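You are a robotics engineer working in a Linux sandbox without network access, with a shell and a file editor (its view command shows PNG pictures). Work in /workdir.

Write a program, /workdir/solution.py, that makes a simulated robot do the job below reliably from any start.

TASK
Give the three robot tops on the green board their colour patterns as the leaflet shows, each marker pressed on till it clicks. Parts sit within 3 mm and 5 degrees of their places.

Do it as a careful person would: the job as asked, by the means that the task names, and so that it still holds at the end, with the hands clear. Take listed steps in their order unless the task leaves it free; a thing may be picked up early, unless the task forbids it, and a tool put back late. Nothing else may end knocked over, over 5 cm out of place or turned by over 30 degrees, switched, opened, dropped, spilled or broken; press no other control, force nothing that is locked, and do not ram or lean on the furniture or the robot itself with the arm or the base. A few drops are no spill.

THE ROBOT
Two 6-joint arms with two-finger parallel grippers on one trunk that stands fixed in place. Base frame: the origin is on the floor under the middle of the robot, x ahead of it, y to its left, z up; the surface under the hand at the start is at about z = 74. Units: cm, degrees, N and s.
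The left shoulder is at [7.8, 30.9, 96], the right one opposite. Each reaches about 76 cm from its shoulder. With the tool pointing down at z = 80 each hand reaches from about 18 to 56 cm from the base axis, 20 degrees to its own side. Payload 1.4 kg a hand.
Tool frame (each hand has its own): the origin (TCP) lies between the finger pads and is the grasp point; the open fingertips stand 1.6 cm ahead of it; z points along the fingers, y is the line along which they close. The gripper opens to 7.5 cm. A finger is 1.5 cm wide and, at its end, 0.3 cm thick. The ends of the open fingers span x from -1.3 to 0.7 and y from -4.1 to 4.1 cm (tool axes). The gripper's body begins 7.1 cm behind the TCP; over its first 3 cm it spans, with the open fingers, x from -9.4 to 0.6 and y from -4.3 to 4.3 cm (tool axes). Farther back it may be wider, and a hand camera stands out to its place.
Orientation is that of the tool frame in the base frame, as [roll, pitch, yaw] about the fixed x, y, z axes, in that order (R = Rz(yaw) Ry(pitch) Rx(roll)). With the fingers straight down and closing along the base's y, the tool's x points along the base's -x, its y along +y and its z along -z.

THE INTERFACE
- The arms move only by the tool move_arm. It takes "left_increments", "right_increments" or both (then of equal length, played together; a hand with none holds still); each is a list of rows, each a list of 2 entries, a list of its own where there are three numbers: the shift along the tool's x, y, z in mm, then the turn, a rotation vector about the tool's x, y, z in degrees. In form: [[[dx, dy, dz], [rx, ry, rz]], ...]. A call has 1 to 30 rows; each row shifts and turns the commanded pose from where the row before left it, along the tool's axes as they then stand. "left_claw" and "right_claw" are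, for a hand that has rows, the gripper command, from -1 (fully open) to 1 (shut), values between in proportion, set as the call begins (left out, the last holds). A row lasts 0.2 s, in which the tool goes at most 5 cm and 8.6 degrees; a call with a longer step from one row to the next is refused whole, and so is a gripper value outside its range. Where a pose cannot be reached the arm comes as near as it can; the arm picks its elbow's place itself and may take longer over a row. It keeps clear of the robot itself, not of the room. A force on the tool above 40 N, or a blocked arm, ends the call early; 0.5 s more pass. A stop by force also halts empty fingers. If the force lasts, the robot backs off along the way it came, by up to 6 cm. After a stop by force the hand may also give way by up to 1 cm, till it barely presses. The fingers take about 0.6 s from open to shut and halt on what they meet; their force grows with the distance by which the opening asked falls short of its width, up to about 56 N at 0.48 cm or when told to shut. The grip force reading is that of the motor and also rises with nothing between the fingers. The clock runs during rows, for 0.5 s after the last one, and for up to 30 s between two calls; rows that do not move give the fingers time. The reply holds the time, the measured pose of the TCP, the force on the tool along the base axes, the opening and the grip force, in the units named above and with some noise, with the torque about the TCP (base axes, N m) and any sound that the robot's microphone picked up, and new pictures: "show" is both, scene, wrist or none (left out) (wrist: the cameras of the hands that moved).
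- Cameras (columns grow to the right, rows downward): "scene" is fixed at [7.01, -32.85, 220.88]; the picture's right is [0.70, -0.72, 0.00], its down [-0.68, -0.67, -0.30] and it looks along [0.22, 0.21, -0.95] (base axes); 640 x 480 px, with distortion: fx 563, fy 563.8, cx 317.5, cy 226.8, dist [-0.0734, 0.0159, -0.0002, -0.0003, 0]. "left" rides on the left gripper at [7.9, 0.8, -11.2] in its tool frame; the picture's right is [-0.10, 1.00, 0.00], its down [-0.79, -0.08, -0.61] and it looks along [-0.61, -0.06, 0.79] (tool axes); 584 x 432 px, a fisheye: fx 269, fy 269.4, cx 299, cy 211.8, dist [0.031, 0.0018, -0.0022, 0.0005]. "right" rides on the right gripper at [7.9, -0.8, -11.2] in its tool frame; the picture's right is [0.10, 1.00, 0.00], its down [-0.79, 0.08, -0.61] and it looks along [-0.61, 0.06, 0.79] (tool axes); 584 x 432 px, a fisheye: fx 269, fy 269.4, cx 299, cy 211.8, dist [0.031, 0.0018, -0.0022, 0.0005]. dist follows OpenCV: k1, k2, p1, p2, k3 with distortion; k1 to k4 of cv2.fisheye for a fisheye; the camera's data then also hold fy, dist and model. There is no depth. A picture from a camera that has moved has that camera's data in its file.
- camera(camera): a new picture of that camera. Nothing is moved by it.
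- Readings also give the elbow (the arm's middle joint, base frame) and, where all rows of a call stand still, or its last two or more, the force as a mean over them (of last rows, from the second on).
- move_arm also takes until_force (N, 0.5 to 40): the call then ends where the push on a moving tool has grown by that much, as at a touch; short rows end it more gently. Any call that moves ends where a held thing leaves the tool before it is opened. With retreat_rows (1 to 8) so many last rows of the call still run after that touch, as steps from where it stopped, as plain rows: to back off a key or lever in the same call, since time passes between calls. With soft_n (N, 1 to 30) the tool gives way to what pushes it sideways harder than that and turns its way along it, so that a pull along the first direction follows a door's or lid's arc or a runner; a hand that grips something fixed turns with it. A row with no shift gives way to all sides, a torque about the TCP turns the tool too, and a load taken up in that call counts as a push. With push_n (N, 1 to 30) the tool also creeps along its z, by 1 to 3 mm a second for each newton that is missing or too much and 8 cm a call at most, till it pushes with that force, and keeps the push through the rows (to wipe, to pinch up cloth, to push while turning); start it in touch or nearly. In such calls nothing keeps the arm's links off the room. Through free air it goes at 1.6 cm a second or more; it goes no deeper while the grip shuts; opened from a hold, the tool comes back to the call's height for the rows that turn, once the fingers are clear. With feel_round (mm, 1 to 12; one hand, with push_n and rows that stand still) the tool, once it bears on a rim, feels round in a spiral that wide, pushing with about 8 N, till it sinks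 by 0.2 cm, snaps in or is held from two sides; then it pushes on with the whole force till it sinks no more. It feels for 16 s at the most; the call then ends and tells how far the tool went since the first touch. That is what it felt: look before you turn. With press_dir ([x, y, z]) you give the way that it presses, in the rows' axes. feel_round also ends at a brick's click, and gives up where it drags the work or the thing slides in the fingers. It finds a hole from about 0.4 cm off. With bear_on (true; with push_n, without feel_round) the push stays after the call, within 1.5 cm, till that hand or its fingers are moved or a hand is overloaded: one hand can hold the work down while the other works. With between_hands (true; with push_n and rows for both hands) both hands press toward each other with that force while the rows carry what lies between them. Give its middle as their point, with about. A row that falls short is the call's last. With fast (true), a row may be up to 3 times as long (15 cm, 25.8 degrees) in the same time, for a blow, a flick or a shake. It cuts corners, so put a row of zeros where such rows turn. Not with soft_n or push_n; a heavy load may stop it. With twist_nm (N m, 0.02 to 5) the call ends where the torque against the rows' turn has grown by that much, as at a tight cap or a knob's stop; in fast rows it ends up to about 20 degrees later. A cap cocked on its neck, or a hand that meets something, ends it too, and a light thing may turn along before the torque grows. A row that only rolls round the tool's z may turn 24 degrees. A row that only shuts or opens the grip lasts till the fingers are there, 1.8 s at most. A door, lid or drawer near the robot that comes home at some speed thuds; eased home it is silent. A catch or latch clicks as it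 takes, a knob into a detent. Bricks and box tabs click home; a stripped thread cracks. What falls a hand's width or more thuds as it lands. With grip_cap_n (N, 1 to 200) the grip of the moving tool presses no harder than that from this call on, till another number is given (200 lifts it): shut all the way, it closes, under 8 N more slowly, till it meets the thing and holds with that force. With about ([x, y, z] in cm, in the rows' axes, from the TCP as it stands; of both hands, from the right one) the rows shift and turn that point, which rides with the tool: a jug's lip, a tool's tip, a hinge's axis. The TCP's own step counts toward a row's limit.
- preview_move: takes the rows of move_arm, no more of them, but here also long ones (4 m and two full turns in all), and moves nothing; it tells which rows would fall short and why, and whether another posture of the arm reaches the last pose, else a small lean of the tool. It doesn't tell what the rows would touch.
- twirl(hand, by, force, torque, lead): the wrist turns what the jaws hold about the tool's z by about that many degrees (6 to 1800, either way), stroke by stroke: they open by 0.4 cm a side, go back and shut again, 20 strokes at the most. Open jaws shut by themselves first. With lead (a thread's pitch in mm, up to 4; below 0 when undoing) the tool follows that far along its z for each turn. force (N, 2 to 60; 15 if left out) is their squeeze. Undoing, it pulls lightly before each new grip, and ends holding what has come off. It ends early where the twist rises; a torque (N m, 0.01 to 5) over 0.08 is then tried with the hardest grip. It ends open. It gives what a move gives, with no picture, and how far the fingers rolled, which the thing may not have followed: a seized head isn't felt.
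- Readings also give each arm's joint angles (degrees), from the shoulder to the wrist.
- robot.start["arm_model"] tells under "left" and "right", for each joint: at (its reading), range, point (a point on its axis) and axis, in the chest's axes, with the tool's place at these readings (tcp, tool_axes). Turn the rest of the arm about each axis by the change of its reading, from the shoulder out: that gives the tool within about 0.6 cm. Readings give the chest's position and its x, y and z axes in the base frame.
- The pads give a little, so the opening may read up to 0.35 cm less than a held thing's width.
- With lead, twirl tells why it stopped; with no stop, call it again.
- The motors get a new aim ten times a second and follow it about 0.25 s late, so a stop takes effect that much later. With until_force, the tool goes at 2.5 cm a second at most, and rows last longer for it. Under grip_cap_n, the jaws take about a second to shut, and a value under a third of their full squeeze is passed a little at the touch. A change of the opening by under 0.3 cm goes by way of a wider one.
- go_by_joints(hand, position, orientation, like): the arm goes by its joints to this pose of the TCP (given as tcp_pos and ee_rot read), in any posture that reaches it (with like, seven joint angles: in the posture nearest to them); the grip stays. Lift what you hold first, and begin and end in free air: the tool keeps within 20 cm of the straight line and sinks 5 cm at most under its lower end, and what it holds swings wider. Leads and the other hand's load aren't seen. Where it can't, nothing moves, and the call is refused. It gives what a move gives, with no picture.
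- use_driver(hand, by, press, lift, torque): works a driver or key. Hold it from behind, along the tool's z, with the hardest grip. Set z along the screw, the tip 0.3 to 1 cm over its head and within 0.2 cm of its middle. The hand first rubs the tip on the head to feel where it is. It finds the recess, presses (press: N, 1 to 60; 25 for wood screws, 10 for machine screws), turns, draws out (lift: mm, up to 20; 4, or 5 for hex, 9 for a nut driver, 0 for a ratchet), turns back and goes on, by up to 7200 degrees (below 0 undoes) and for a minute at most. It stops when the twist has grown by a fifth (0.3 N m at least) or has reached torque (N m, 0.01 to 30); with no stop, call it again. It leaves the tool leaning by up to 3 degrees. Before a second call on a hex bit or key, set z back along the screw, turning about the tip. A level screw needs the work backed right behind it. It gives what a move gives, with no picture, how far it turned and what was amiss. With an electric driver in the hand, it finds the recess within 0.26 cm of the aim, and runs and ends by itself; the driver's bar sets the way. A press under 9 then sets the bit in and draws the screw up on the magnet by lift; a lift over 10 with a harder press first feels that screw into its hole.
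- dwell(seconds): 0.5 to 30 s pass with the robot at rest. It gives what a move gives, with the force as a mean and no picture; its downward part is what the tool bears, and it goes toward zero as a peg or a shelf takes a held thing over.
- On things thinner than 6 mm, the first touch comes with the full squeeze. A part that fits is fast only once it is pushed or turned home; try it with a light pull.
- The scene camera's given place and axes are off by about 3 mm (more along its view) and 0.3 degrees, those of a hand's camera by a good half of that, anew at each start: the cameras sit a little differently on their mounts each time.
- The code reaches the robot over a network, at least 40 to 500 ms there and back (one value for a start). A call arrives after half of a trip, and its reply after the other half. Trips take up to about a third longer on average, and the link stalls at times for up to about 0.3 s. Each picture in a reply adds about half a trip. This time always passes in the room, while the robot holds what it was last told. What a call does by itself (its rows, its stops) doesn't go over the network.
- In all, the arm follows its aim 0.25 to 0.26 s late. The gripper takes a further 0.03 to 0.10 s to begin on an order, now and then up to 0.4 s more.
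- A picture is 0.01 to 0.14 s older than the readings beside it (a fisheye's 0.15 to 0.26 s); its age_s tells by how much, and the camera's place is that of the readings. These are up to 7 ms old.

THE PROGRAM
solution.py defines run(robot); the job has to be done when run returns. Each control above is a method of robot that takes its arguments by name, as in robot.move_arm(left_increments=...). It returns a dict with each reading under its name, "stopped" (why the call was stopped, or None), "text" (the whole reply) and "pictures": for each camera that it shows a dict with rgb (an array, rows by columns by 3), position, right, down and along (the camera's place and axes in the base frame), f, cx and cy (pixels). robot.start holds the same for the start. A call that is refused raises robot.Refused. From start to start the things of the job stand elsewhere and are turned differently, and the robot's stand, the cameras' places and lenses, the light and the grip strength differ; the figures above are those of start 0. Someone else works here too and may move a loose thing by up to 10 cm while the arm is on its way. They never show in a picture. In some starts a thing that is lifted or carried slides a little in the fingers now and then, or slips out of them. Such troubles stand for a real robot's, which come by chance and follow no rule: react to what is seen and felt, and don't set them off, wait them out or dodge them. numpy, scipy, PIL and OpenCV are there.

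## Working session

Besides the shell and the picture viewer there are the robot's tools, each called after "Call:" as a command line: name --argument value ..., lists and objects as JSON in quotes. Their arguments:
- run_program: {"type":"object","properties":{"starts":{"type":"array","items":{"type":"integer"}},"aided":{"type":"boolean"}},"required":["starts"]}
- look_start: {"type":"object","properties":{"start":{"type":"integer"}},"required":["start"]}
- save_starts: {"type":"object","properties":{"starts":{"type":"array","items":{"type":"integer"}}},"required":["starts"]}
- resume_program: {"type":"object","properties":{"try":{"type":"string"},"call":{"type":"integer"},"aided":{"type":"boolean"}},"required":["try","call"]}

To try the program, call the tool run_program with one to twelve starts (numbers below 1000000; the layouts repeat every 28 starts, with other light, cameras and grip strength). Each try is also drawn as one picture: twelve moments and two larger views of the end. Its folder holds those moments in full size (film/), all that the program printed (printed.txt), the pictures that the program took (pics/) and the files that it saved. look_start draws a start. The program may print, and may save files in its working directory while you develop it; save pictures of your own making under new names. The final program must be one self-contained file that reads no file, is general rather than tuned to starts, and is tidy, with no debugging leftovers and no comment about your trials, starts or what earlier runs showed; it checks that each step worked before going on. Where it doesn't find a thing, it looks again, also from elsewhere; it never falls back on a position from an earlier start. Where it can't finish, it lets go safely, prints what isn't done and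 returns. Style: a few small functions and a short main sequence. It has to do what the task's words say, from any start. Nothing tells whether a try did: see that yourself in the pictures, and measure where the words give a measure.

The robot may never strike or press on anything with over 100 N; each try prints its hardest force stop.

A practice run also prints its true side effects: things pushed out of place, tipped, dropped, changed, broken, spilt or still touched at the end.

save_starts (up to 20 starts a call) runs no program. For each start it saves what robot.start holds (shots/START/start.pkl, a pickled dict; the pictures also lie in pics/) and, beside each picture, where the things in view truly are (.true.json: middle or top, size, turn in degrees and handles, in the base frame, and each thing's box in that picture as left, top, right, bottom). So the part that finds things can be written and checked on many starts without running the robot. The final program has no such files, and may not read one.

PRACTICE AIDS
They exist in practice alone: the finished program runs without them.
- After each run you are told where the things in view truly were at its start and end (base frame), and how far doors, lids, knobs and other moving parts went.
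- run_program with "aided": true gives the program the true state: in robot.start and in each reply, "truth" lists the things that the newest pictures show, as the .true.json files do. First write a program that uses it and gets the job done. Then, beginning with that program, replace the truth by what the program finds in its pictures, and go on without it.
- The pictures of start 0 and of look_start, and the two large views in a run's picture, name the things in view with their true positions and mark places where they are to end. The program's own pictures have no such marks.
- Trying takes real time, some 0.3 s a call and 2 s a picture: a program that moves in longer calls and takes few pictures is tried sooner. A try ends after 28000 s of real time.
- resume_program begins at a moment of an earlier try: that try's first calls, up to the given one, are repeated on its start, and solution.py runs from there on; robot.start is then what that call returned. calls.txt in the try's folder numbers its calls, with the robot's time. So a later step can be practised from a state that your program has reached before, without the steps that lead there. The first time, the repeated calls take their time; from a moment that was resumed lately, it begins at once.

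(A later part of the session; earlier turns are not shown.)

```bash
cd /workdir && sed -n 330,720p solution.py
```

```text
    of the whole arm and a turn of the three wrist joints) that the pictures tell."""

    def __init__(self, robot, name):
        self.robot, self.name, self.other = robot, name, None
        self.side = 1 if name == "left" else -1
        self.base = np.array([6.0, 30.0 * self.side, 96.0])
        self.error = self.trusted = np.zeros(6)
        self.fix = 0                                 # how many landmarks the newest picture matched
        self.scale = dict.fromkeys(RADIUS, 1.0)      # true distance of a marker over that judged by its size
        self.limit = 44.0                            # it swings round no farther ahead than this
        self.held, self.clicked, self.parked = None, False, False
        self.take(robot.start)
        self.command = self.reading
        self.mount = np.linalg.inv(self.reading) @ self.picture().pose

    def take(self, reply):
        self.reply = reply
        axes = Rotation.from_euler("xyz", reply[self.name + "_ee_rot"], degrees=True).as_matrix()
        self.reading = pose(reply[self.name + "_tcp_pos"], axes)
        self.joints = inverse(self.reading, self.base)
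        self.width, self.lift = reply[self.name + "_gripper_width"], reply[self.name + "_wrist_force"][2]
        for sound in re.findall("snap|click|pop", str(reply.get("heard"))):
            self.clicked = sound != "pop"

    def picture(self):
        return Picture(self.reply["pictures"][self.name])

    def tool_at(self, joints, error):
        return forward(joints + np.r_[0, 0, 0, error[3:]], self.base + error[:3])

    def joints_for(self, tool):
        return inverse(tool, self.base + self.error[:3], SPARE_REACH) - np.r_[0, 0, 0, self.error[3:]]

    @property
    def tool(self):
        return self.tool_at(self.joints, self.error)

    @property
    def camera(self):
        return self.tool @ self.mount

    def levers(self, joints, point):
        """How a point of the tool moves for a degree of each joint."""
        places = np.array([apply(self.tool_at(joints + step, self.error), point) for step in 0.1 * np.eye(7, 6)])
        return 10 * (places[:6] - places[6]).T

    def rows_to(self, joints):
        """The row, or rows where the step is long, that take the commanded pose to the joint angles."""
        goal, parts, rows = kept_clear(forward(np.clip(joints, LOW, HIGH), self.base), 0.5), 2, []
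        while parts > 1:
            step = np.linalg.inv(self.command) @ goal
            parts = int(max(np.linalg.norm(step[:3, 3]) / 4.8, np.linalg.norm(spin(step)) / 8.3)) + 1
            shift, rotation = np.round(10 * step[:3, 3] / parts, 1), np.round(spin(step) / parts, 2)
            rows.append([shift.tolist(), rotation.tolist()])
            self.command = self.command @ pose(shift / 10, turn(rotation))
        return rows

    def send(self, rows, **options):
        """One call to the robot; it is a setback if the rows are not played out."""
        try:
            self.take(self.robot.move_arm(**{self.name + "_increments": rows}, **options))
        except self.robot.Refused as refusal:
            self.command = self.reading
            raise Setback(refusal)
        if self.reply["stopped"]:
            self.other.take(self.reply)
            self.command, self.other.command = self.reading, self.other.reading
            raise Setback(self.reply["stopped"])
        if "out of reach" in self.reply["text"]:
            self.command = self.reading
            raise Setback(f"the {self.name} arm fell short")

    def play(self, path, opening=None, rest=0, look=False, **options):
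        """Command a list of joint angles and a finger opening; then rest for some rows, or take a picture."""
        self.parked = False
        rows = [row for joints in path for row in self.rows_to(joints)] + [STILL] * max(rest, 3 * look)
        if opening is not None:
            options[self.name + "_claw"] = float(np.clip(1 - opening / 3.75, -1, 1))
        for first in range(0, len(rows), 30):
            if look and first + 30 >= len(rows):
                options["show"] = "wrist"
            self.send(rows[first:first + 30], **options)

    def follow(self, aims, push=0.0, **options):
        """Go through joint angles, leading each joint by its lag; push is a force straight down."""
        lag = LAG + LAG_PER_CM * np.hypot(*(self.reading[:3, 3] - self.base)[:2])
        lead = 0.6 * np.clip(inverse(self.command, self.base) - self.joints, -lag, lag)
        load = -push * GIVE * self.levers(self.joints, np.zeros(3))[2]
        path = []
        for before, aim in zip([self.joints, *aims], aims):
            lead = np.where(np.abs(aim - before) > 0.03, np.sign(aim - before) * lag, lead)
            path.append(aim + lead + load)
        self.play(path, **options)

    def approach(self, axes, point, target, free=True, **options):
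        """Bring a point of the tool straight down to the target. From rest the joints only move in
        jerks, so all of them take a run-up. In free air, what is missed corrects the command."""
        aim, run_up = self.joints_for(placed(axes, point, target)), RUN_UP.copy()
        levers = self.levers(aim, point)
        run_up[[1, 3, 4]] = np.linalg.solve(levers[:, [1, 3, 4]], RUN_UP_HEIGHT * UP - levers @ RUN_UP)
        self.follow([aim + part * run_up for part in EASE], rest=2, **options)
        goal = self.tool_at(aim, self.error)
        if free:
            missed = np.r_[(self.tool - goal)[:3, 3], spin(self.tool @ np.linalg.inv(goal))]
            self.command = nudged(self.command, 0.55 * missed)
        return apply(self.tool, point) - apply(goal, point)

    def steady(self, axes, point, target, within):
        """Approach a target in free air until it is met closely enough."""
        for _ in range(4):
            if (np.abs(self.approach(axes, point, target)) < within).all():
                break

    def rise(self, height, **options):
        self.follow([self.joints_for(pose(part * height * UP) @ self.tool) for part in (0.2, 0.5, 0.8, 1)], **options)

    def slide(self, way, **options):
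        parts = np.linspace(0, 1, int(np.linalg.norm(way) / 0.4))
        self.follow([self.joints_for(pose(part * way) @ self.tool) for part in parts], rest=2, **options)

    def polar(self, tool):
        """A pose as bearing and distance from the shoulder, height, heading and tilt."""
        x, y = tool[:2, 3] - self.base[:2]
        yaw = np.degrees(np.arctan2(-tool[0, 1], tool[1, 1]))
        bearing = np.degrees(np.arctan2(y, x))
        tilt = np.degrees(np.arctan2(-tool[2, 0], -tool[2, 2]))
        return np.array([bearing, np.hypot(x, y), tool[2, 3], (yaw - bearing + 180) % 360 - 180, tilt])

    def travel(self, goal, **options):
        """Rise, draw clear of leaflet and stand, swing round, reach out and come down to a true tool pose."""
        self.error = self.trusted
        start, end = self.polar(self.tool), self.polar(goal)
        corners = np.array([start] * 3 + [end] * 3)
        corners[1:5, 2] = np.maximum(corners[1:5, 2], CARRY_Z)
        if abs(end[0] - start[0]) > 3:
            nearest_ahead = np.radians(np.clip(0, *sorted((start[0], end[0]))))
            corners[2:4, 1] = np.clip(corners[2:4, 1], 25, (self.limit - self.base[0]) / np.cos(nearest_ahead))
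        aims = []
        for a, b in zip(corners, corners[1:]):
            change = np.abs(b - a)
            count = np.ceil(max(np.radians(change[0]) * max(a[1], b[1]) / 3.2, change[1] / 3.2, change[2] / 2.0,
                                (change[0] + change[3]) / 7.5, change[4] / 5))
            for bearing, distance, z, heading, tilt in np.linspace(a, b, int(count) + 1)[1:]:
                x, y, _ = self.base + turn([0, 0, bearing]) @ [distance, 0, 0]
                aims.append(self.joints_for(kept_clear(pose([x, y, z], attitude(bearing + heading, tilt)), 2.5)))
        self.follow(aims, **options)

    def watch_held(self, picture):
        """Measure the held marker anew (unless it is seen edge on), since it may have slid or turned in the fingers."""
        held, to_camera = self.held, np.linalg.inv(self.mount)
        scale = self.scale[held.colour]
        fit = picture.track(held.colour, apply(to_camera, held.centre) / scale, to_camera[:3, :3] @ held.normal,
                            to_camera[:3, 1])
        if fit and held.tilt < 42 and np.linalg.norm(apply(self.mount, fit[0] * scale) - held.centre) < 2:
            held.centre, held.normal = apply(self.mount, fit[0] * scale), turn([0, fit[1], 0]) @ held.normal

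    def held_rests_at(self, z, trust):
        """The held marker's height is known, which tells how far it is from the camera."""
        eye, centre = self.camera[:3, 3], apply(self.tool, self.held.centre)
        ratio = 1 + trust * np.clip((z - eye[2]) / (centre[2] - eye[2]) - 1, -0.03, 0.03)
        self.scale[self.held.colour] = np.clip(self.scale[self.held.colour] * ratio, 0.975, 1.025)
        self.held.centre = apply(np.linalg.inv(self.tool), eye + ratio * (centre - eye))


# ---------------------------------------------------------------- the map of the table

# Places to look from (x, y, z, yaw, tilt), for the left arm.
BOARD_STATIONS = ((35, 6, 100, -12, 12), (38, 16, 97, -28, 16), (30, 0, 100, 0, 5),
                  (41, 4, 98, 5, 15), (30, 14, 102, 10, 0), (36, -6, 100, -25, 10))
SEARCH_STATIONS = ((28, 12, 97, -10, -5), (42, 12, 95, -10, 18), (45, 36, 96, 0, 26), (29, 42, 99, 10, 0))
CHANCE = np.random.default_rng(0)


@dataclass(eq=False)
class Marker:
    colour: str
    centre: np.ndarray
    error: float         # how well its place is known
    flipped: bool = False
    tries: int = 0       # how often it was chosen and not taken


@dataclass(eq=False)
class Slot:
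    name: str
    colour: str
    stud: np.ndarray
    filled: bool = False

    @property
    def seat(self):
        return np.array([*self.stud[:2], SEATED_Z])


def on_plane(camera, rays, z):
    """Where rays of a camera meet the level plane at height z."""
    rays = rays @ camera[:3, :3].T
    return camera[:3, 3] + rays * ((z - camera[2, 3]) / np.minimum(rays[..., 2], -1e-3))[..., None]


def camera_over_board(picture):
    """The camera's pose in the board's frame, if the picture shows the studs of all three tops."""
    rays = np.array([stud.ray for stud in picture.studs()]).reshape(-1, 3)
    seen, model = on_plane(picture.pose, rays, STUD_Z)[:, :2] @ [1, 1j], STUDS @ [1, 1j]
    guesses = []
    for a, b, k in product(seen, seen, range(10)):
        scale = (a - b) / (model[k] - model[k + 5])
        if abs(scale - 1) < 0.5:
            gaps = np.abs(seen[:, None] - (a + scale * (model - model[k]))).min(0)
            guesses.append((np.minimum(gaps, 2.0).sum(), a - scale * model[k], scale))
    if not guesses:
        return None
    _, middle, scale = min(guesses, key=lambda guess: guess[0])
    camera = np.linalg.inv(pose([middle.real, middle.imag, 0], turn([0, 0, np.angle(scale, deg=True)]))) @ picture.pose
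    gaps = np.abs(seen[:, None] - (middle + scale * model))
    points = np.c_[STUDS, np.full(len(STUDS), STUD_Z)]
    for gate in (2.0, 1.0, 0.4):
        near = gaps.min(0) < gate
        if near.sum() < 8:
            return None
        matched, start = rays[gaps.argmin(0)[near]], camera

        def misfit(x):
            return 270 * (unit(apply(np.linalg.inv(nudged(start, x)), points[near])) - matched).ravel()

        camera = nudged(start, least_squares(misfit, np.zeros(6), loss="soft_l1").x)
        gaps = np.linalg.norm(on_plane(camera, rays, STUD_Z)[:, None] - points, axis=2)
    return camera if (gaps.min(0) < 0.4).sum() >= 12 else None


def calibrate(views):
    """The board's pose and the arms' errors that agree with all (arm, joints, camera) views."""
    arms = list({arm.name: arm for arm, _, _ in views}.values())

    def board(x):
        return pose([x[0], x[1], 0], turn([0, 0, x[2]]))

    def misfit(x):
        errors = [x[3:] / 4]
        for arm, joints, camera in views:
            tool = arm.tool_at(joints, x[3:].reshape(-1, 6)[arms.index(arm)])
            gap = np.linalg.inv(tool @ arm.mount) @ board(x) @ camera
            errors += [gap[:3, 3] / 0.3, spin(gap) / 0.5, (tool - forward(joints, arm.base))[:3, 3] / 1.0]
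        return np.concatenate(errors)

    x = least_squares(misfit, np.r_[45.0, np.zeros(2 + 6 * len(arms))]).x
    for arm, error in zip(arms, x[3:].reshape(-1, 6)):
        arm.error = arm.trusted = error
    return board(x)


class Table:
    """Where the studs and the loose markers are."""

    def __init__(self, board, arms):
        self.board, self.arms, self.loose = board, arms, []
        places = ("centre", "far left", "far right", "near left", "near right")
        wanted = [(f"{place} of the {top} top", colour)
                  for top, colours in PATTERNS.items() for place, colour in zip(places, colours)]
        self.slots = [Slot(name, colour, apply(board, [*stud, STUD_Z])) for (name, colour), stud in zip(wanted, STUDS)]

    def off_board(self, points):
        """Level distance of points from the board; below zero over it."""
        over = np.abs(apply(np.linalg.inv(self.board), points)[..., :2]) - BOARD_HALF
        return np.where(over.max(-1) > 0, np.linalg.norm(np.maximum(over, 0), axis=-1), over.max(-1))

    def landmarks(self):
        marks = [(slot.colour, slot.seat, 0.05) if slot.filled else ("stud", slot.stud, 0.02) for slot in self.slots]
        marks += [(marker.colour, marker.centre, marker.error) for marker in self.loose]
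        return [np.array(column) for column in zip(*marks)]

    def obstacles(self):
        """Middles and radii of all markers and bare studs."""
        things = [(marker.centre, RADIUS[marker.colour]) for marker in self.loose]
        things += [(slot.seat, RADIUS[slot.colour] if slot.filled else 0.5) for slot in self.slots]
        return [np.array(column) for column in zip(*things)]

    def locate(self, arm, picture, sightings):
        """Correct the arm's error so that the sightings fall on the landmarks; tells how many do."""
        kinds, points, blurs = self.landmarks()
        if not sightings:
            return 0
        rays = np.array([s.ray for s in sightings])
        distances, doubts = np.array([(s.distance, s.error / s.distance) for s in sightings]).T
        is_stud = np.array([s.kind == "stud" for s in sightings])
        alike = np.array([s.kind for s in sightings])[:, None] == kinds
        error = arm.error

        def seen_from(error):
            return apply(np.linalg.inv(arm.tool_at(arm.joints, error) @ arm.mount), points)

        for gate in (3.0, 1.6, 0.7):
            local = seen_from(error)
            reach = np.linalg.norm(local, axis=1)
            gaps = np.linalg.norm(rays[:, None] * reach[:, None] - local, axis=2)
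            gaps[~alike | (np.abs(np.log(distances[:, None] / reach)) > np.where(is_stud, 0.4, 0.2)[:, None])] = 99
            mark = gaps.argmin(1)
            use = (gaps.min(1) < gate + blurs[mark]) & (gaps.argmin(0)[mark] == np.arange(len(mark)))
            if not use.any():
                return 0
            mark = mark[use]
            spread = np.hypot(np.where(is_stud[use], 0.3, 0.5) / picture.focal[0], blurs[mark] / reach[mark])
            depth = np.where(is_stud[use], 99, doubts[use])

            def misfit(x):
                local = seen_from(x)[mark]
                fits = np.r_[((unit(local) - rays[use]) / spread[:, None]).ravel(),
                             np.log(np.linalg.norm(local, axis=1) / distances[use]) / depth]
                return np.r_[fits / (1 + (fits / 2)**2)**0.25, (x - arm.error) / 0.45]

            error = least_squares(misfit, error, max_nfev=10).x
        arm.error = error
        return int(use.sum())

    def lying(self, camera, sighting, fix):
        """The loose marker that a sighting stands for; None if no marker can lie there."""
        eye, ray = camera[:3, 3], camera[:3, :3] @ sighting.ray
        reach = (LOOSE_Z - eye[2]) / min(ray[2], -1e-3)
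        errors = np.array([(0.002 + 0.012 / max(fix, 0.5)**0.5) * reach / abs(ray[2]), sighting.error])
        on_table = abs(sighting.distance - reach) < max(2 * np.hypot(*errors), 3 * sighting.error)
        if on_table and self.off_board(eye + reach * ray) > 1.0:
            centre = eye + ray * np.average([reach, sighting.distance], weights=errors**-2)
            in_reach = np.hypot(centre[0] - 6, abs(centre[1]) - 30) < 75
            return Marker(sighting.kind, centre, (errors**-2).sum()**-0.5, sighting.hole) if in_reach else None
        centre = eye + sighting.distance * ray
        seated = any(slot.filled and np.linalg.norm(slot.seat - centre) < 2 + 2 * sighting.error for slot in self.slots)
        raised = abs(centre[2] - SEATED_Z) < 1.5 + sighting.error and self.off_board(centre) < 25 and ray[2] < -0.55
        return Marker(sighting.kind, centre, sighting.error, sighting.hole) if raised and not seated else None

    def note(self, camera, sightings, fix):
        """Update the loose markers from a located picture; returns those that it shows."""
        shown, strays = [], []
        for fresh in filter(None, (self.lying(camera, sighting, fix) for sighting in sightings)):
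            known = self.nearest(fresh, self.loose)
            gap = np.linalg.norm(known.centre - fresh.centre) if known else np.inf
            if known and gap < max(3.0, 2 * (known.error + fresh.error)):
                if fresh.error < max(1.5 * known.error, 0.35) or gap > 3 * fresh.error:
                    known.centre, known.error, known.flipped = fresh.centre, fresh.error, fresh.flipped
                shown.append(known)
            elif fresh.error < 2.0:
                strays.append(fresh)
        for fresh in sorted(strays, key=lambda marker: marker.error):
            moved = self.nearest(fresh, [marker for marker in self.loose if marker not in shown])
            if self.missing(fresh.colour) > 0:
                self.loose.append(fresh)
                shown.append(fresh)
            elif moved and np.linalg.norm(moved.centre - fresh.centre) < 12:
                moved.centre, moved.error = fresh.centre, fresh.error
                shown.append(moved)
        return shown

    @staticmethod
    def nearest(marker, others):
        alike = [other for other in others if other.colour == marker.colour]
        return min(alike, key=lambda other: np.linalg.norm(other.centre - marker.centre), default=None)

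    def missing(self, colour):
        """How many markers of a colour are not accounted for."""
        held = [arm.held for arm in self.arms if arm.held]
        return (sum(slot.colour == colour and not slot.filled for slot in self.slots)
                - sum(marker.colour == colour for marker in self.loose + held))

    def observe(self, arm, closely=False):
        """Take in the arm's newest picture; returns the loose markers that it shows."""
        picture = arm.picture()
        markers = picture.markers(arm.camera[2, :3], closely)
        if arm.held:
            arm.watch_held(picture)
            in_hand = apply(np.linalg.inv(arm.mount), arm.held.centre)
            markers = [s for s in markers if np.linalg.norm(s.ray * s.distance - in_hand) > 2.5]
        arm.fix = self.locate(arm, picture, markers + picture.studs())
        if arm.fix >= 8:
            arm.trusted = arm.error
        return self.note(arm.camera, markers, arm.fix)


def station(arm, x, y, z, yaw, tilt):
    """A tool pose given for the left arm, mirrored for the right one."""
    return pose([x, y * arm.side, z], attitude(yaw * arm.side, tilt))


def park(arm):
    if not arm.parked:
        arm.travel(station(arm, 27, 46, 99, 38, 0))
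        arm.parked = True


def find_board(arms):
    """Let each arm look at the board until it has seen all of it twice; None if neither does."""
    views = []
    for arm, place in product(arms, BOARD_STATIONS):
```

```bash
cd /workdir && sed -n 720,1110p solution.py
```

```text
    for arm, place in product(arms, BOARD_STATIONS):
        if sum(view[0] is arm for view in views) < 2:
            with attempt():
                park(arm.other)
                arm.travel(station(arm, *place), opening=0.5, look=True)
                picture = arm.picture()
                camera = camera_over_board(picture)
                if camera is not None:
                    views.append((arm, arm.joints, camera, picture))
    if not views:
        return None
    table = Table(calibrate([view[:3] for view in views]), arms)
    for arm in arms:
        arm.limit = table.board[0, 3] + 8
    for _, _, camera, picture in views:
        table.note(table.board @ camera, picture.markers(camera[2, :3]), 15)
    return table


def search(table):
    """Look over the table from changing places until all markers are accounted for."""
    for arm, place in product(table.arms[::-1], SEARCH_STATIONS):
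        if not any(table.missing(colour) > 0 for colour in RADIUS):
            return
        park(arm.other)
        arm.travel(station(arm, *(place + CHANCE.uniform(-1, 1, 5) * [3, 4, 2, 12, 4])), opening=0.5, look=True)
        table.observe(arm, closely=True)


# ---------------------------------------------------------------- choosing arm and grip

PLACING_TILTS = (-29, -22, -13, -4, 5, 12, 20, 25, 30)
TILTS = PLACING_TILTS + (35, 40, 44, 47, 50, 53)
TURNING_TILTS = (47, -29)    # gripped at the first, a marker stands on its rim at the second
HEADINGS = np.arange(-90, 91, 10)
TIP_GAP = 0.3                # by which the fingertips stay above the held marker's underside
TIP_CORNERS = np.array([[0.7, 0, 1.6], [-0.8, 0, 1.6]])
# Balls round the camera, the ends of the finger rail, the gripper's body and the wrist motor.
HULL = np.array([[7.9, 0, -11.2, 1.9], [-0.5, 4.8, -8, 1.6], [-0.5, -4.8, -8, 1.6], [-7.5, 0, -8, 3],
                 [-11.5, 0, -16.6, 3.5]])
# Where a marker may be laid down, in the board's frame: before the board and beside it.
SPOTS = np.array([(x, y, LOOSE_Z) for x, y in [*product((-14.5, -19), range(-36, 37, 4)),
                                               *product((-8, 0, 8), (-39, -33, 33, 39))]])


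def grip_point(tilt):
    """Where in the tool's frame a marker's middle is when the fingertips just clear its ground."""
    axes = attitude(0, tilt)
    point = axes @ [np.clip(tilt / 30, -1, 1) * 0.45 - 0.05, 0, 1.6]
    point[2] = (TIP_CORNERS @ axes.T)[:, 2].min() + 0.5 - TIP_GAP
    return axes.T @ point


def lowest_tip(axes):
    return min(TIP_CORNERS, key=lambda corner: corner @ axes[2])


def hand_room(table, tool):
    """Least distance of the hand's bulk from table, board, markers and the leaflet."""
    balls, (centres, sizes) = apply(tool, HULL[:, :3]), table.obstacles()
    x, _, z = balls.T
    aside = np.linalg.norm(balls[:, :2] - centres[:, None, :2], axis=2) - sizes[:, None]
    foot = max(table.board[0, 3] + 13, tool[0, 3] + 4)
    gaps = (z - TABLE_Z + 0.3, np.hypot(np.maximum(table.off_board(balls), 0), np.maximum(z - SEATED_Z + 0.8, 0)),
            np.hypot(np.maximum(aside, 0), np.maximum(z - centres[:, 2:] - 0.5, 0)).min(0),
            0.87 * (foot - x) + 0.49 * (z - TABLE_Z))
    return (np.min(gaps, axis=0) - HULL[:, 3]).min()


def finger_room(table, axes, target, radius):
    """Least distance of the open fingers from what lies round the target."""
    ahead, (centres, sizes) = np.cross(axes[:, 1], UP), table.obstacles()
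    tips = np.array([target + side * (radius + 1.2) * axes[:, 1] + along * ahead
                     for side, along in product((-1, 1), (-0.7, 0.7))])
    others = np.linalg.norm((centres - target)[:, :2], axis=1) > 1.0
    gaps = np.linalg.norm(tips[:, None, :2] - centres[others, :2], axis=2) - sizes[others]
    edge = table.off_board(tips).min() if table.off_board(target) > 0 else np.inf
    return min(gaps.min(), edge) - 0.3


def best_attitude(table, arm, target, tilt, radius, caprice=0.0):
    """Cost and tool axes of the best way to have a marker at the target; the cost is infinite if none is."""
    bearing = np.degrees(np.arctan2(*(target - arm.base)[1::-1]))
    best, point = (np.inf, None), grip_point(tilt)
    for heading in sorted(HEADINGS, key=abs):
        cost = ((tilt - 10) / 12)**2 + (heading / 40)**2
        if cost > best[0] or target[1] * arm.side < -24:
            break
        axes = attitude(bearing + heading, tilt)
        joints = arm.joints_for(placed(axes, point, target))
        tool = arm.tool_at(joints, arm.error)
        slack = min((joints - LOW).min(), (HIGH - joints).min())
        short = np.linalg.norm(apply(tool, point) - target)
        if slack > 5 or (tilt >= 50 and heading == 0 and short < 2):     # at full stretch, grip what it reaches
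            body = min(body_room(tool), body_room(pose(-1.5 * UP) @ forward(joints, arm.base)))
            rooms = np.array([slack / 24, hand_room(table, tool) / 2.5, finger_room(table, axes, target, radius) / 1.2,
                              body / 2.2])
            cost += np.maximum(1 - rooms, 0)**2 @ [14, 8, 6, 16] + 12 * short + caprice * CHANCE.uniform()
            if (rooms > [-np.inf, -0.1, -0.8, -0.1]).all() and cost < best[0]:
                best = cost, axes
    return best


def ways_at(table, targets, colour, tilts, caprice=0.0):
    """All (cost, arm, tilt) of having a marker at each of the targets in one and the same grip."""
    return [(sum(best_attitude(table, arm, target, tilt, RADIUS[colour], caprice)[0] for target in targets), arm, tilt)
            for arm, tilt in product(table.arms, tilts)]


def direct_ways(table, source, slot, caprice=0.0):
    """The good ways by which a marker can go from the source to the slot."""
    return [way for way in ways_at(table, (source, slot.seat), slot.colour, PLACING_TILTS, caprice) if way[0] < 24]


def choose_grip(table, marker, slot, caprice):
    """The arm (None if neither can) and tilt to take a marker with, and whether it can go straight to the slot."""
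    direct = direct_ways(table, marker.centre, slot, caprice) if slot and not marker.flipped else []
    ways = direct or ways_at(table, [marker.centre], marker.colour, TILTS, caprice)
    to_turn = slot is not None and marker.flipped
    cost, arm, tilt = min(ways, key=lambda way: way[0] - 50 * (to_turn and way[2] == TURNING_TILTS[0]))
    return arm if cost < np.inf else None, tilt, bool(direct)


def choose_spot(table, arm, slot, tilts=None):
    """A free place on the table for the held marker, handy for the slot, and the tool axes there."""
    radius, ways = RADIUS[arm.held.colour], []
    level = min(TILTS, key=lambda tilt: abs(tilt - arm.held.tilt))
    tilts = tilts or [tilt for tilt in PLACING_TILTS if abs(tilt - level) <= 25]
    for spot in apply(table.board, SPOTS):
        if any(np.linalg.norm(marker.centre - spot) < radius + RADIUS[marker.colour] + 1.5 for marker in table.loose):
            continue
        cost, axes = min(((cost + abs(tilt - level) / 5, axes) for tilt in tilts
                          for cost, axes in [best_attitude(table, arm, spot, tilt, radius)]), key=lambda way: way[0])
        if cost < np.inf:
            onward = [way[0] for way in direct_ways(table, spot, slot)] if slot else [0]
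            cost += min(onward, default=40 + abs(spot[1]) / 2) + np.linalg.norm(spot - arm.tool[:3, 3]) / 20
            ways.append((cost, spot, axes))
    if not ways:
        raise Setback("there is no free place on the table")
    return min(ways, key=lambda way: way[0])[1:]


# ---------------------------------------------------------------- handling a marker

def hover(arm, axes, point, target, **options):
    """Travel until a point of the tool is at a target in free air, and take a picture there.
    Where the robot's stand would hide the target, the hand stays farther ahead."""
    target = target + [max(STAND[0] + 1.5 - (placed(axes, point, target) @ arm.mount)[0, 3], 0), 0, 0]
    arm.travel(placed(axes, point, target + RUN_UP_HEIGHT * UP), **options)
    arm.approach(axes, point, target, look=True)


def check_grip(arm):
    if not 1.3 * RADIUS[arm.held.colour] < arm.width < 2 * RADIUS[arm.held.colour] + 0.35:
        arm.held = None
        raise Setback("the marker is not between the fingers")


def look_after(table, arm):
    """Make sure that the fingers still hold their marker, and take in the newest picture."""
    check_grip(arm)
    table.observe(arm)


def look_at(table, arm, marker):
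    """Make sure that the newest picture shows the marker about where it was thought to be."""
    planned = marker.centre
    if marker not in table.observe(arm) and marker not in table.observe(arm, closely=True):
        table.loose.remove(marker)
        raise Setback(f"a {marker.colour} marker is not where it was")
    if np.linalg.norm(marker.centre - planned) > 1.5:
        raise Setback(f"a {marker.colour} marker lies elsewhere than planned")


def feel_ground(arm, axes, point, target):
    """Touch the ground lightly with the open fingertips; returns how far above its expected level it is."""
    expected, unloaded = apply(placed(axes, point, target), lowest_tip(axes))[2] - TIP_GAP, arm.lift
    for depth in (0.8, 1.2, 1.6):
        if arm.approach(axes, point, target - depth * UP, free=False)[2] > 0.35 or arm.lift > unloaded + 3.5:
            break
    return apply(arm.tool, lowest_tip(axes))[2] - expected


def pick(table, arm, marker, tilt, caprice):
    """Come down round a loose marker and grip it with the fingertips just clear of the ground."""
    radius, point = RADIUS[marker.colour], grip_point(tilt)
    axes = best_attitude(table, arm, marker.centre, tilt, radius, caprice)[1]
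    hover(arm, axes, point, marker.centre + 3.0 * UP, opening=2 * radius + 1.8, grip_cap_n=200)
    look_at(table, arm, marker)
    arm.steady(axes, point, marker.centre + 1.6 * UP, within=0.25)
    ground = feel_ground(arm, axes, point, marker.centre)
    if ground > 0.85:
        raise Setback(f"the fingers met something beside a {marker.colour} marker")
    arm.steady(axes, point, marker.centre + ground * UP, within=[0.3, 0.3, 0.12])
    table.loose.remove(marker)
    arm.held = Held(marker.colour, apply(np.linalg.inv(arm.tool), marker.centre) * [1, 0, 1], arm.tool[2, :3])
    arm.play([], opening=0, rest=6)
    check_grip(arm)


def draw_near(table, marker):
    """Hook the shut fingertips behind a marker that is too far to be gripped, and slide it nearer.
    The hand reaches farthest on its side, where the camera is not in the way."""
    arm = min(table.arms, key=lambda arm: np.linalg.norm(marker.centre - arm.base))
    out = (marker.centre - arm.base) * [1, 1, 0]
    if np.linalg.norm(out) < 60:
        raise Setback(f"there is no room to grip a {marker.colour} marker")
    out, bearing, tip = unit(out), np.degrees(np.arctan2(out[1], out[0])), np.array([0, 0, 1.6])
    axes = attitude(bearing, 59) @ turn([0, 0, 90 if marker.centre[1] < table.board[1, 3] else -90])
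    park(arm.other)
    hover(arm, attitude(bearing, 35), tip, marker.centre - 10 * out + 7 * UP, opening=0)
    look_at(table, arm, marker)
    upright = arm.joints
    arm.follow(np.linspace(upright, arm.joints_for(placed(axes, tip, marker.centre - 2 * out + 6 * UP)), 14))
    try:
        arm.approach(axes, tip, marker.centre + 3 * UP, look=True)
        table.observe(arm)
        behind = marker.centre + (RADIUS[marker.colour] + 0.7) * out + 1.5 * axes[:, 0]
        arm.approach(axes, tip, behind + 0.2 * UP, free=False)
        arm.slide(-8 * out, push=5)
    finally:
        arm.rise(6.0)
        arm.follow(np.linspace(arm.joints, upright, 14), look=True)
    table.observe(arm)


def let_go(table, arm):
    """Ease off, open the fingers, rise and look; returns the marker's entry in the map."""
    marker = Marker(arm.held.colour, apply(arm.tool, arm.held.centre), 1.0)
    arm.follow([arm.joints], rest=1)
    arm.held = None
    table.loose.append(marker)
    arm.play([], opening=2 * RADIUS[marker.colour] + 1.4, rest=3)
    arm.rise(4.0, look=True)
    table.observe(arm)
    return marker


def set_down(table, arm, slot):
    """Lay the held marker on a free place of the table."""
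    spot, axes = choose_spot(table, arm, slot)
    hover(arm, axes, arm.held.centre, spot + 3.5 * UP)
    look_after(table, arm)
    radius = RADIUS[arm.held.colour]
    if any(np.linalg.norm(marker.centre - spot) < radius + RADIUS[marker.colour] + 0.5 for marker in table.loose):
        raise Setback("the chosen place is taken")
    rim = radius * np.linalg.norm((axes @ arm.held.normal)[:2])
    tips = (arm.held.centre - lowest_tip(axes)) @ axes[2] - 0.5
    arm.approach(axes, arm.held.centre, spot + (max(rim, tips) - 0.1) * UP, free=False)
    let_go(table, arm)


def turn_over(table, arm):
    """Stand the held marker on its rim, draw it upright in a light grip, and tip it over with the shut fingers."""
    spot, axes = choose_spot(table, arm, None, TURNING_TILTS[1:])
    ahead, radius = np.cross(axes[:, 1], UP), RADIUS[arm.held.colour]
    hover(arm, axes, arm.held.centre, spot - 4 * ahead + 4.5 * UP)
    look_after(table, arm)
    arm.approach(axes, arm.held.centre, spot - 4 * ahead + (radius - 0.6) * UP, free=False)
    arm.play([], rest=4, grip_cap_n=3)
    arm.slide(3 * ahead - 0.6 * UP, push=1.5)
    behind = let_go(table, arm).centre - 3 * ahead
    arm.approach(axes, lowest_tip(axes), np.r_[behind[:2], TABLE_Z + 1.4 * radius], opening=0)
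    arm.slide(6 * ahead)
    arm.rise(4.0, opening=7, look=True)
    table.observe(arm)


def press(table, arm, slot):
    """Push the held marker down, harder while it looks to be over the stud; returns its offset from home."""
    for force in (6, 11, 17):
        arm.follow([arm.joints], push=force, rest=3, look=True)
        look_after(table, arm)
        off = apply(arm.tool, arm.held.centre) - slot.seat
        if arm.clicked or (np.abs(off) > [0.3, 0.3, 0.5]).any():
            break
    return off


def seat(table, arm, slot, axes):
    """Lower the held marker on the stud and press; where it stands on the stud's tip, aim anew."""
    drift = np.zeros(3)
    for trial in range(8):
        axes = attitude(np.degrees(np.arctan2(-axes[0, 1], axes[1, 1])), arm.held.tilt)
        aim = slot.seat + (CHANCE.normal(0, 0.03 * max(trial - 2, 0), 3) - drift) * [1, 1, 0]
        arm.steady(axes, arm.held.centre, aim + 1.3 * UP, within=[0.12, 0.12, 0.3])
        drift += 0.5 * (arm.approach(axes, arm.held.centre, aim + 0.3 * UP, free=False) - drift)
        off = press(table, arm, slot)
        if arm.clicked:
            return arm.held_rests_at(SEATED_Z, 0.5)
        if np.abs(off).max() < 0.3:
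            return None
        if (np.abs(off) < [0.6, 0.6, 1.1]).all() and off[2] > 0.45:
            arm.held_rests_at(PERCHED_Z, 0.4)
    raise Setback(f"the hole was not found at the {slot.name}")


def press_from_above(arm, slot, axes):
    """Press a marker that has dropped onto its stud with the shut fingertips."""
    arm.approach(axes, lowest_tip(axes), slot.seat + 2.5 * UP, opening=0)
    arm.approach(axes, lowest_tip(axes), slot.seat + 0.2 * UP, free=False)
    for force in (7, 13, 19):
        if not arm.clicked:
            arm.follow([arm.joints], push=force, rest=3)
    arm.rise(4.0)


def fit(table, arm, slot):
    """Put the held marker on the slot's stud and press it until it clicks."""
    axes = best_attitude(table, arm, slot.seat, arm.held.tilt, RADIUS[slot.colour])[1]
    if axes is None:
        raise Setback(f"the {slot.name} is out of reach in this grip")
    hover(arm, axes, arm.held.centre, slot.seat + 2.2 * UP)
    look_after(table, arm)
    if arm.fix < 2:
        raise Setback("the studs are not seen")
    arm.clicked = False
    seat(table, arm, slot, axes)
    marker = let_go(table, arm)
    if not arm.clicked and np.linalg.norm(marker.centre - slot.seat) < 0.6:
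        press_from_above(arm, slot, axes)
    if not arm.clicked:
        raise Setback(f"no click was heard at the {slot.name}")
    slot.filled = True
    table.loose.remove(marker)


# ---------------------------------------------------------------- the job

def work_on(table, slot, caprice):
    """Take one step towards filling the slot: clear the board, look for a marker, or move one."""
    for arm in table.arms:
        if arm.held:
            check_grip(arm)
            return set_down(table, arm, slot if arm.held.colour == slot.colour else None)
    if any(table.missing(colour) > 0 for colour in RADIUS):
        search(table)
    strays = [marker for marker in table.loose if table.off_board(marker.centre) < 0 and marker.tries < 4]
    markers = strays or [marker for marker in table.loose if marker.colour == slot.colour]
    if not markers:
        raise Setback(f"no {slot.colour} marker is found")
    marker = max(markers, key=lambda marker: marker.centre[1] - 100 * (marker.tries // 2))
    marker.tries += 1
    arm, tilt, direct = choose_grip(table, marker, None if strays else slot, caprice)
    if arm is None:
        return draw_near(table, marker)
    park(arm.other)
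    pick(table, arm, marker, tilt, caprice)
    if marker.flipped and tilt == TURNING_TILTS[0]:
        turn_over(table, arm)
    elif direct and not marker.flipped and marker.centre[2] < LOOSE_Z + 0.5:
        fit(table, arm, slot)


def fill(table, slot):
    for step in range(24):
        if not slot.filled:
            with attempt():
                work_on(table, slot, caprice=np.clip(2 * step - 2, 0, 8))


def withdraw(table, arms):
    """Lay down what is still held and take both hands away."""
    for _, arm in product(range(3), arms):
        with attempt():
            if arm.held:
                set_down(table, arm, None)
            park(arm)


def run(robot):
    arms = [Arm(robot, "left"), Arm(robot, "right")]
    arms[0].other, arms[1].other = arms[::-1]
    table = find_board(arms)
    if table is None:
        print("Not done: the board was not found, so no marker is fitted.")
        return
    for slot in table.slots:
        fill(table, slot)
    withdraw(table, arms)
    for slot in table.slots:
        if not slot.filled:
            print(f"Not done: the {slot.colour} marker at the {slot.name}.")
```

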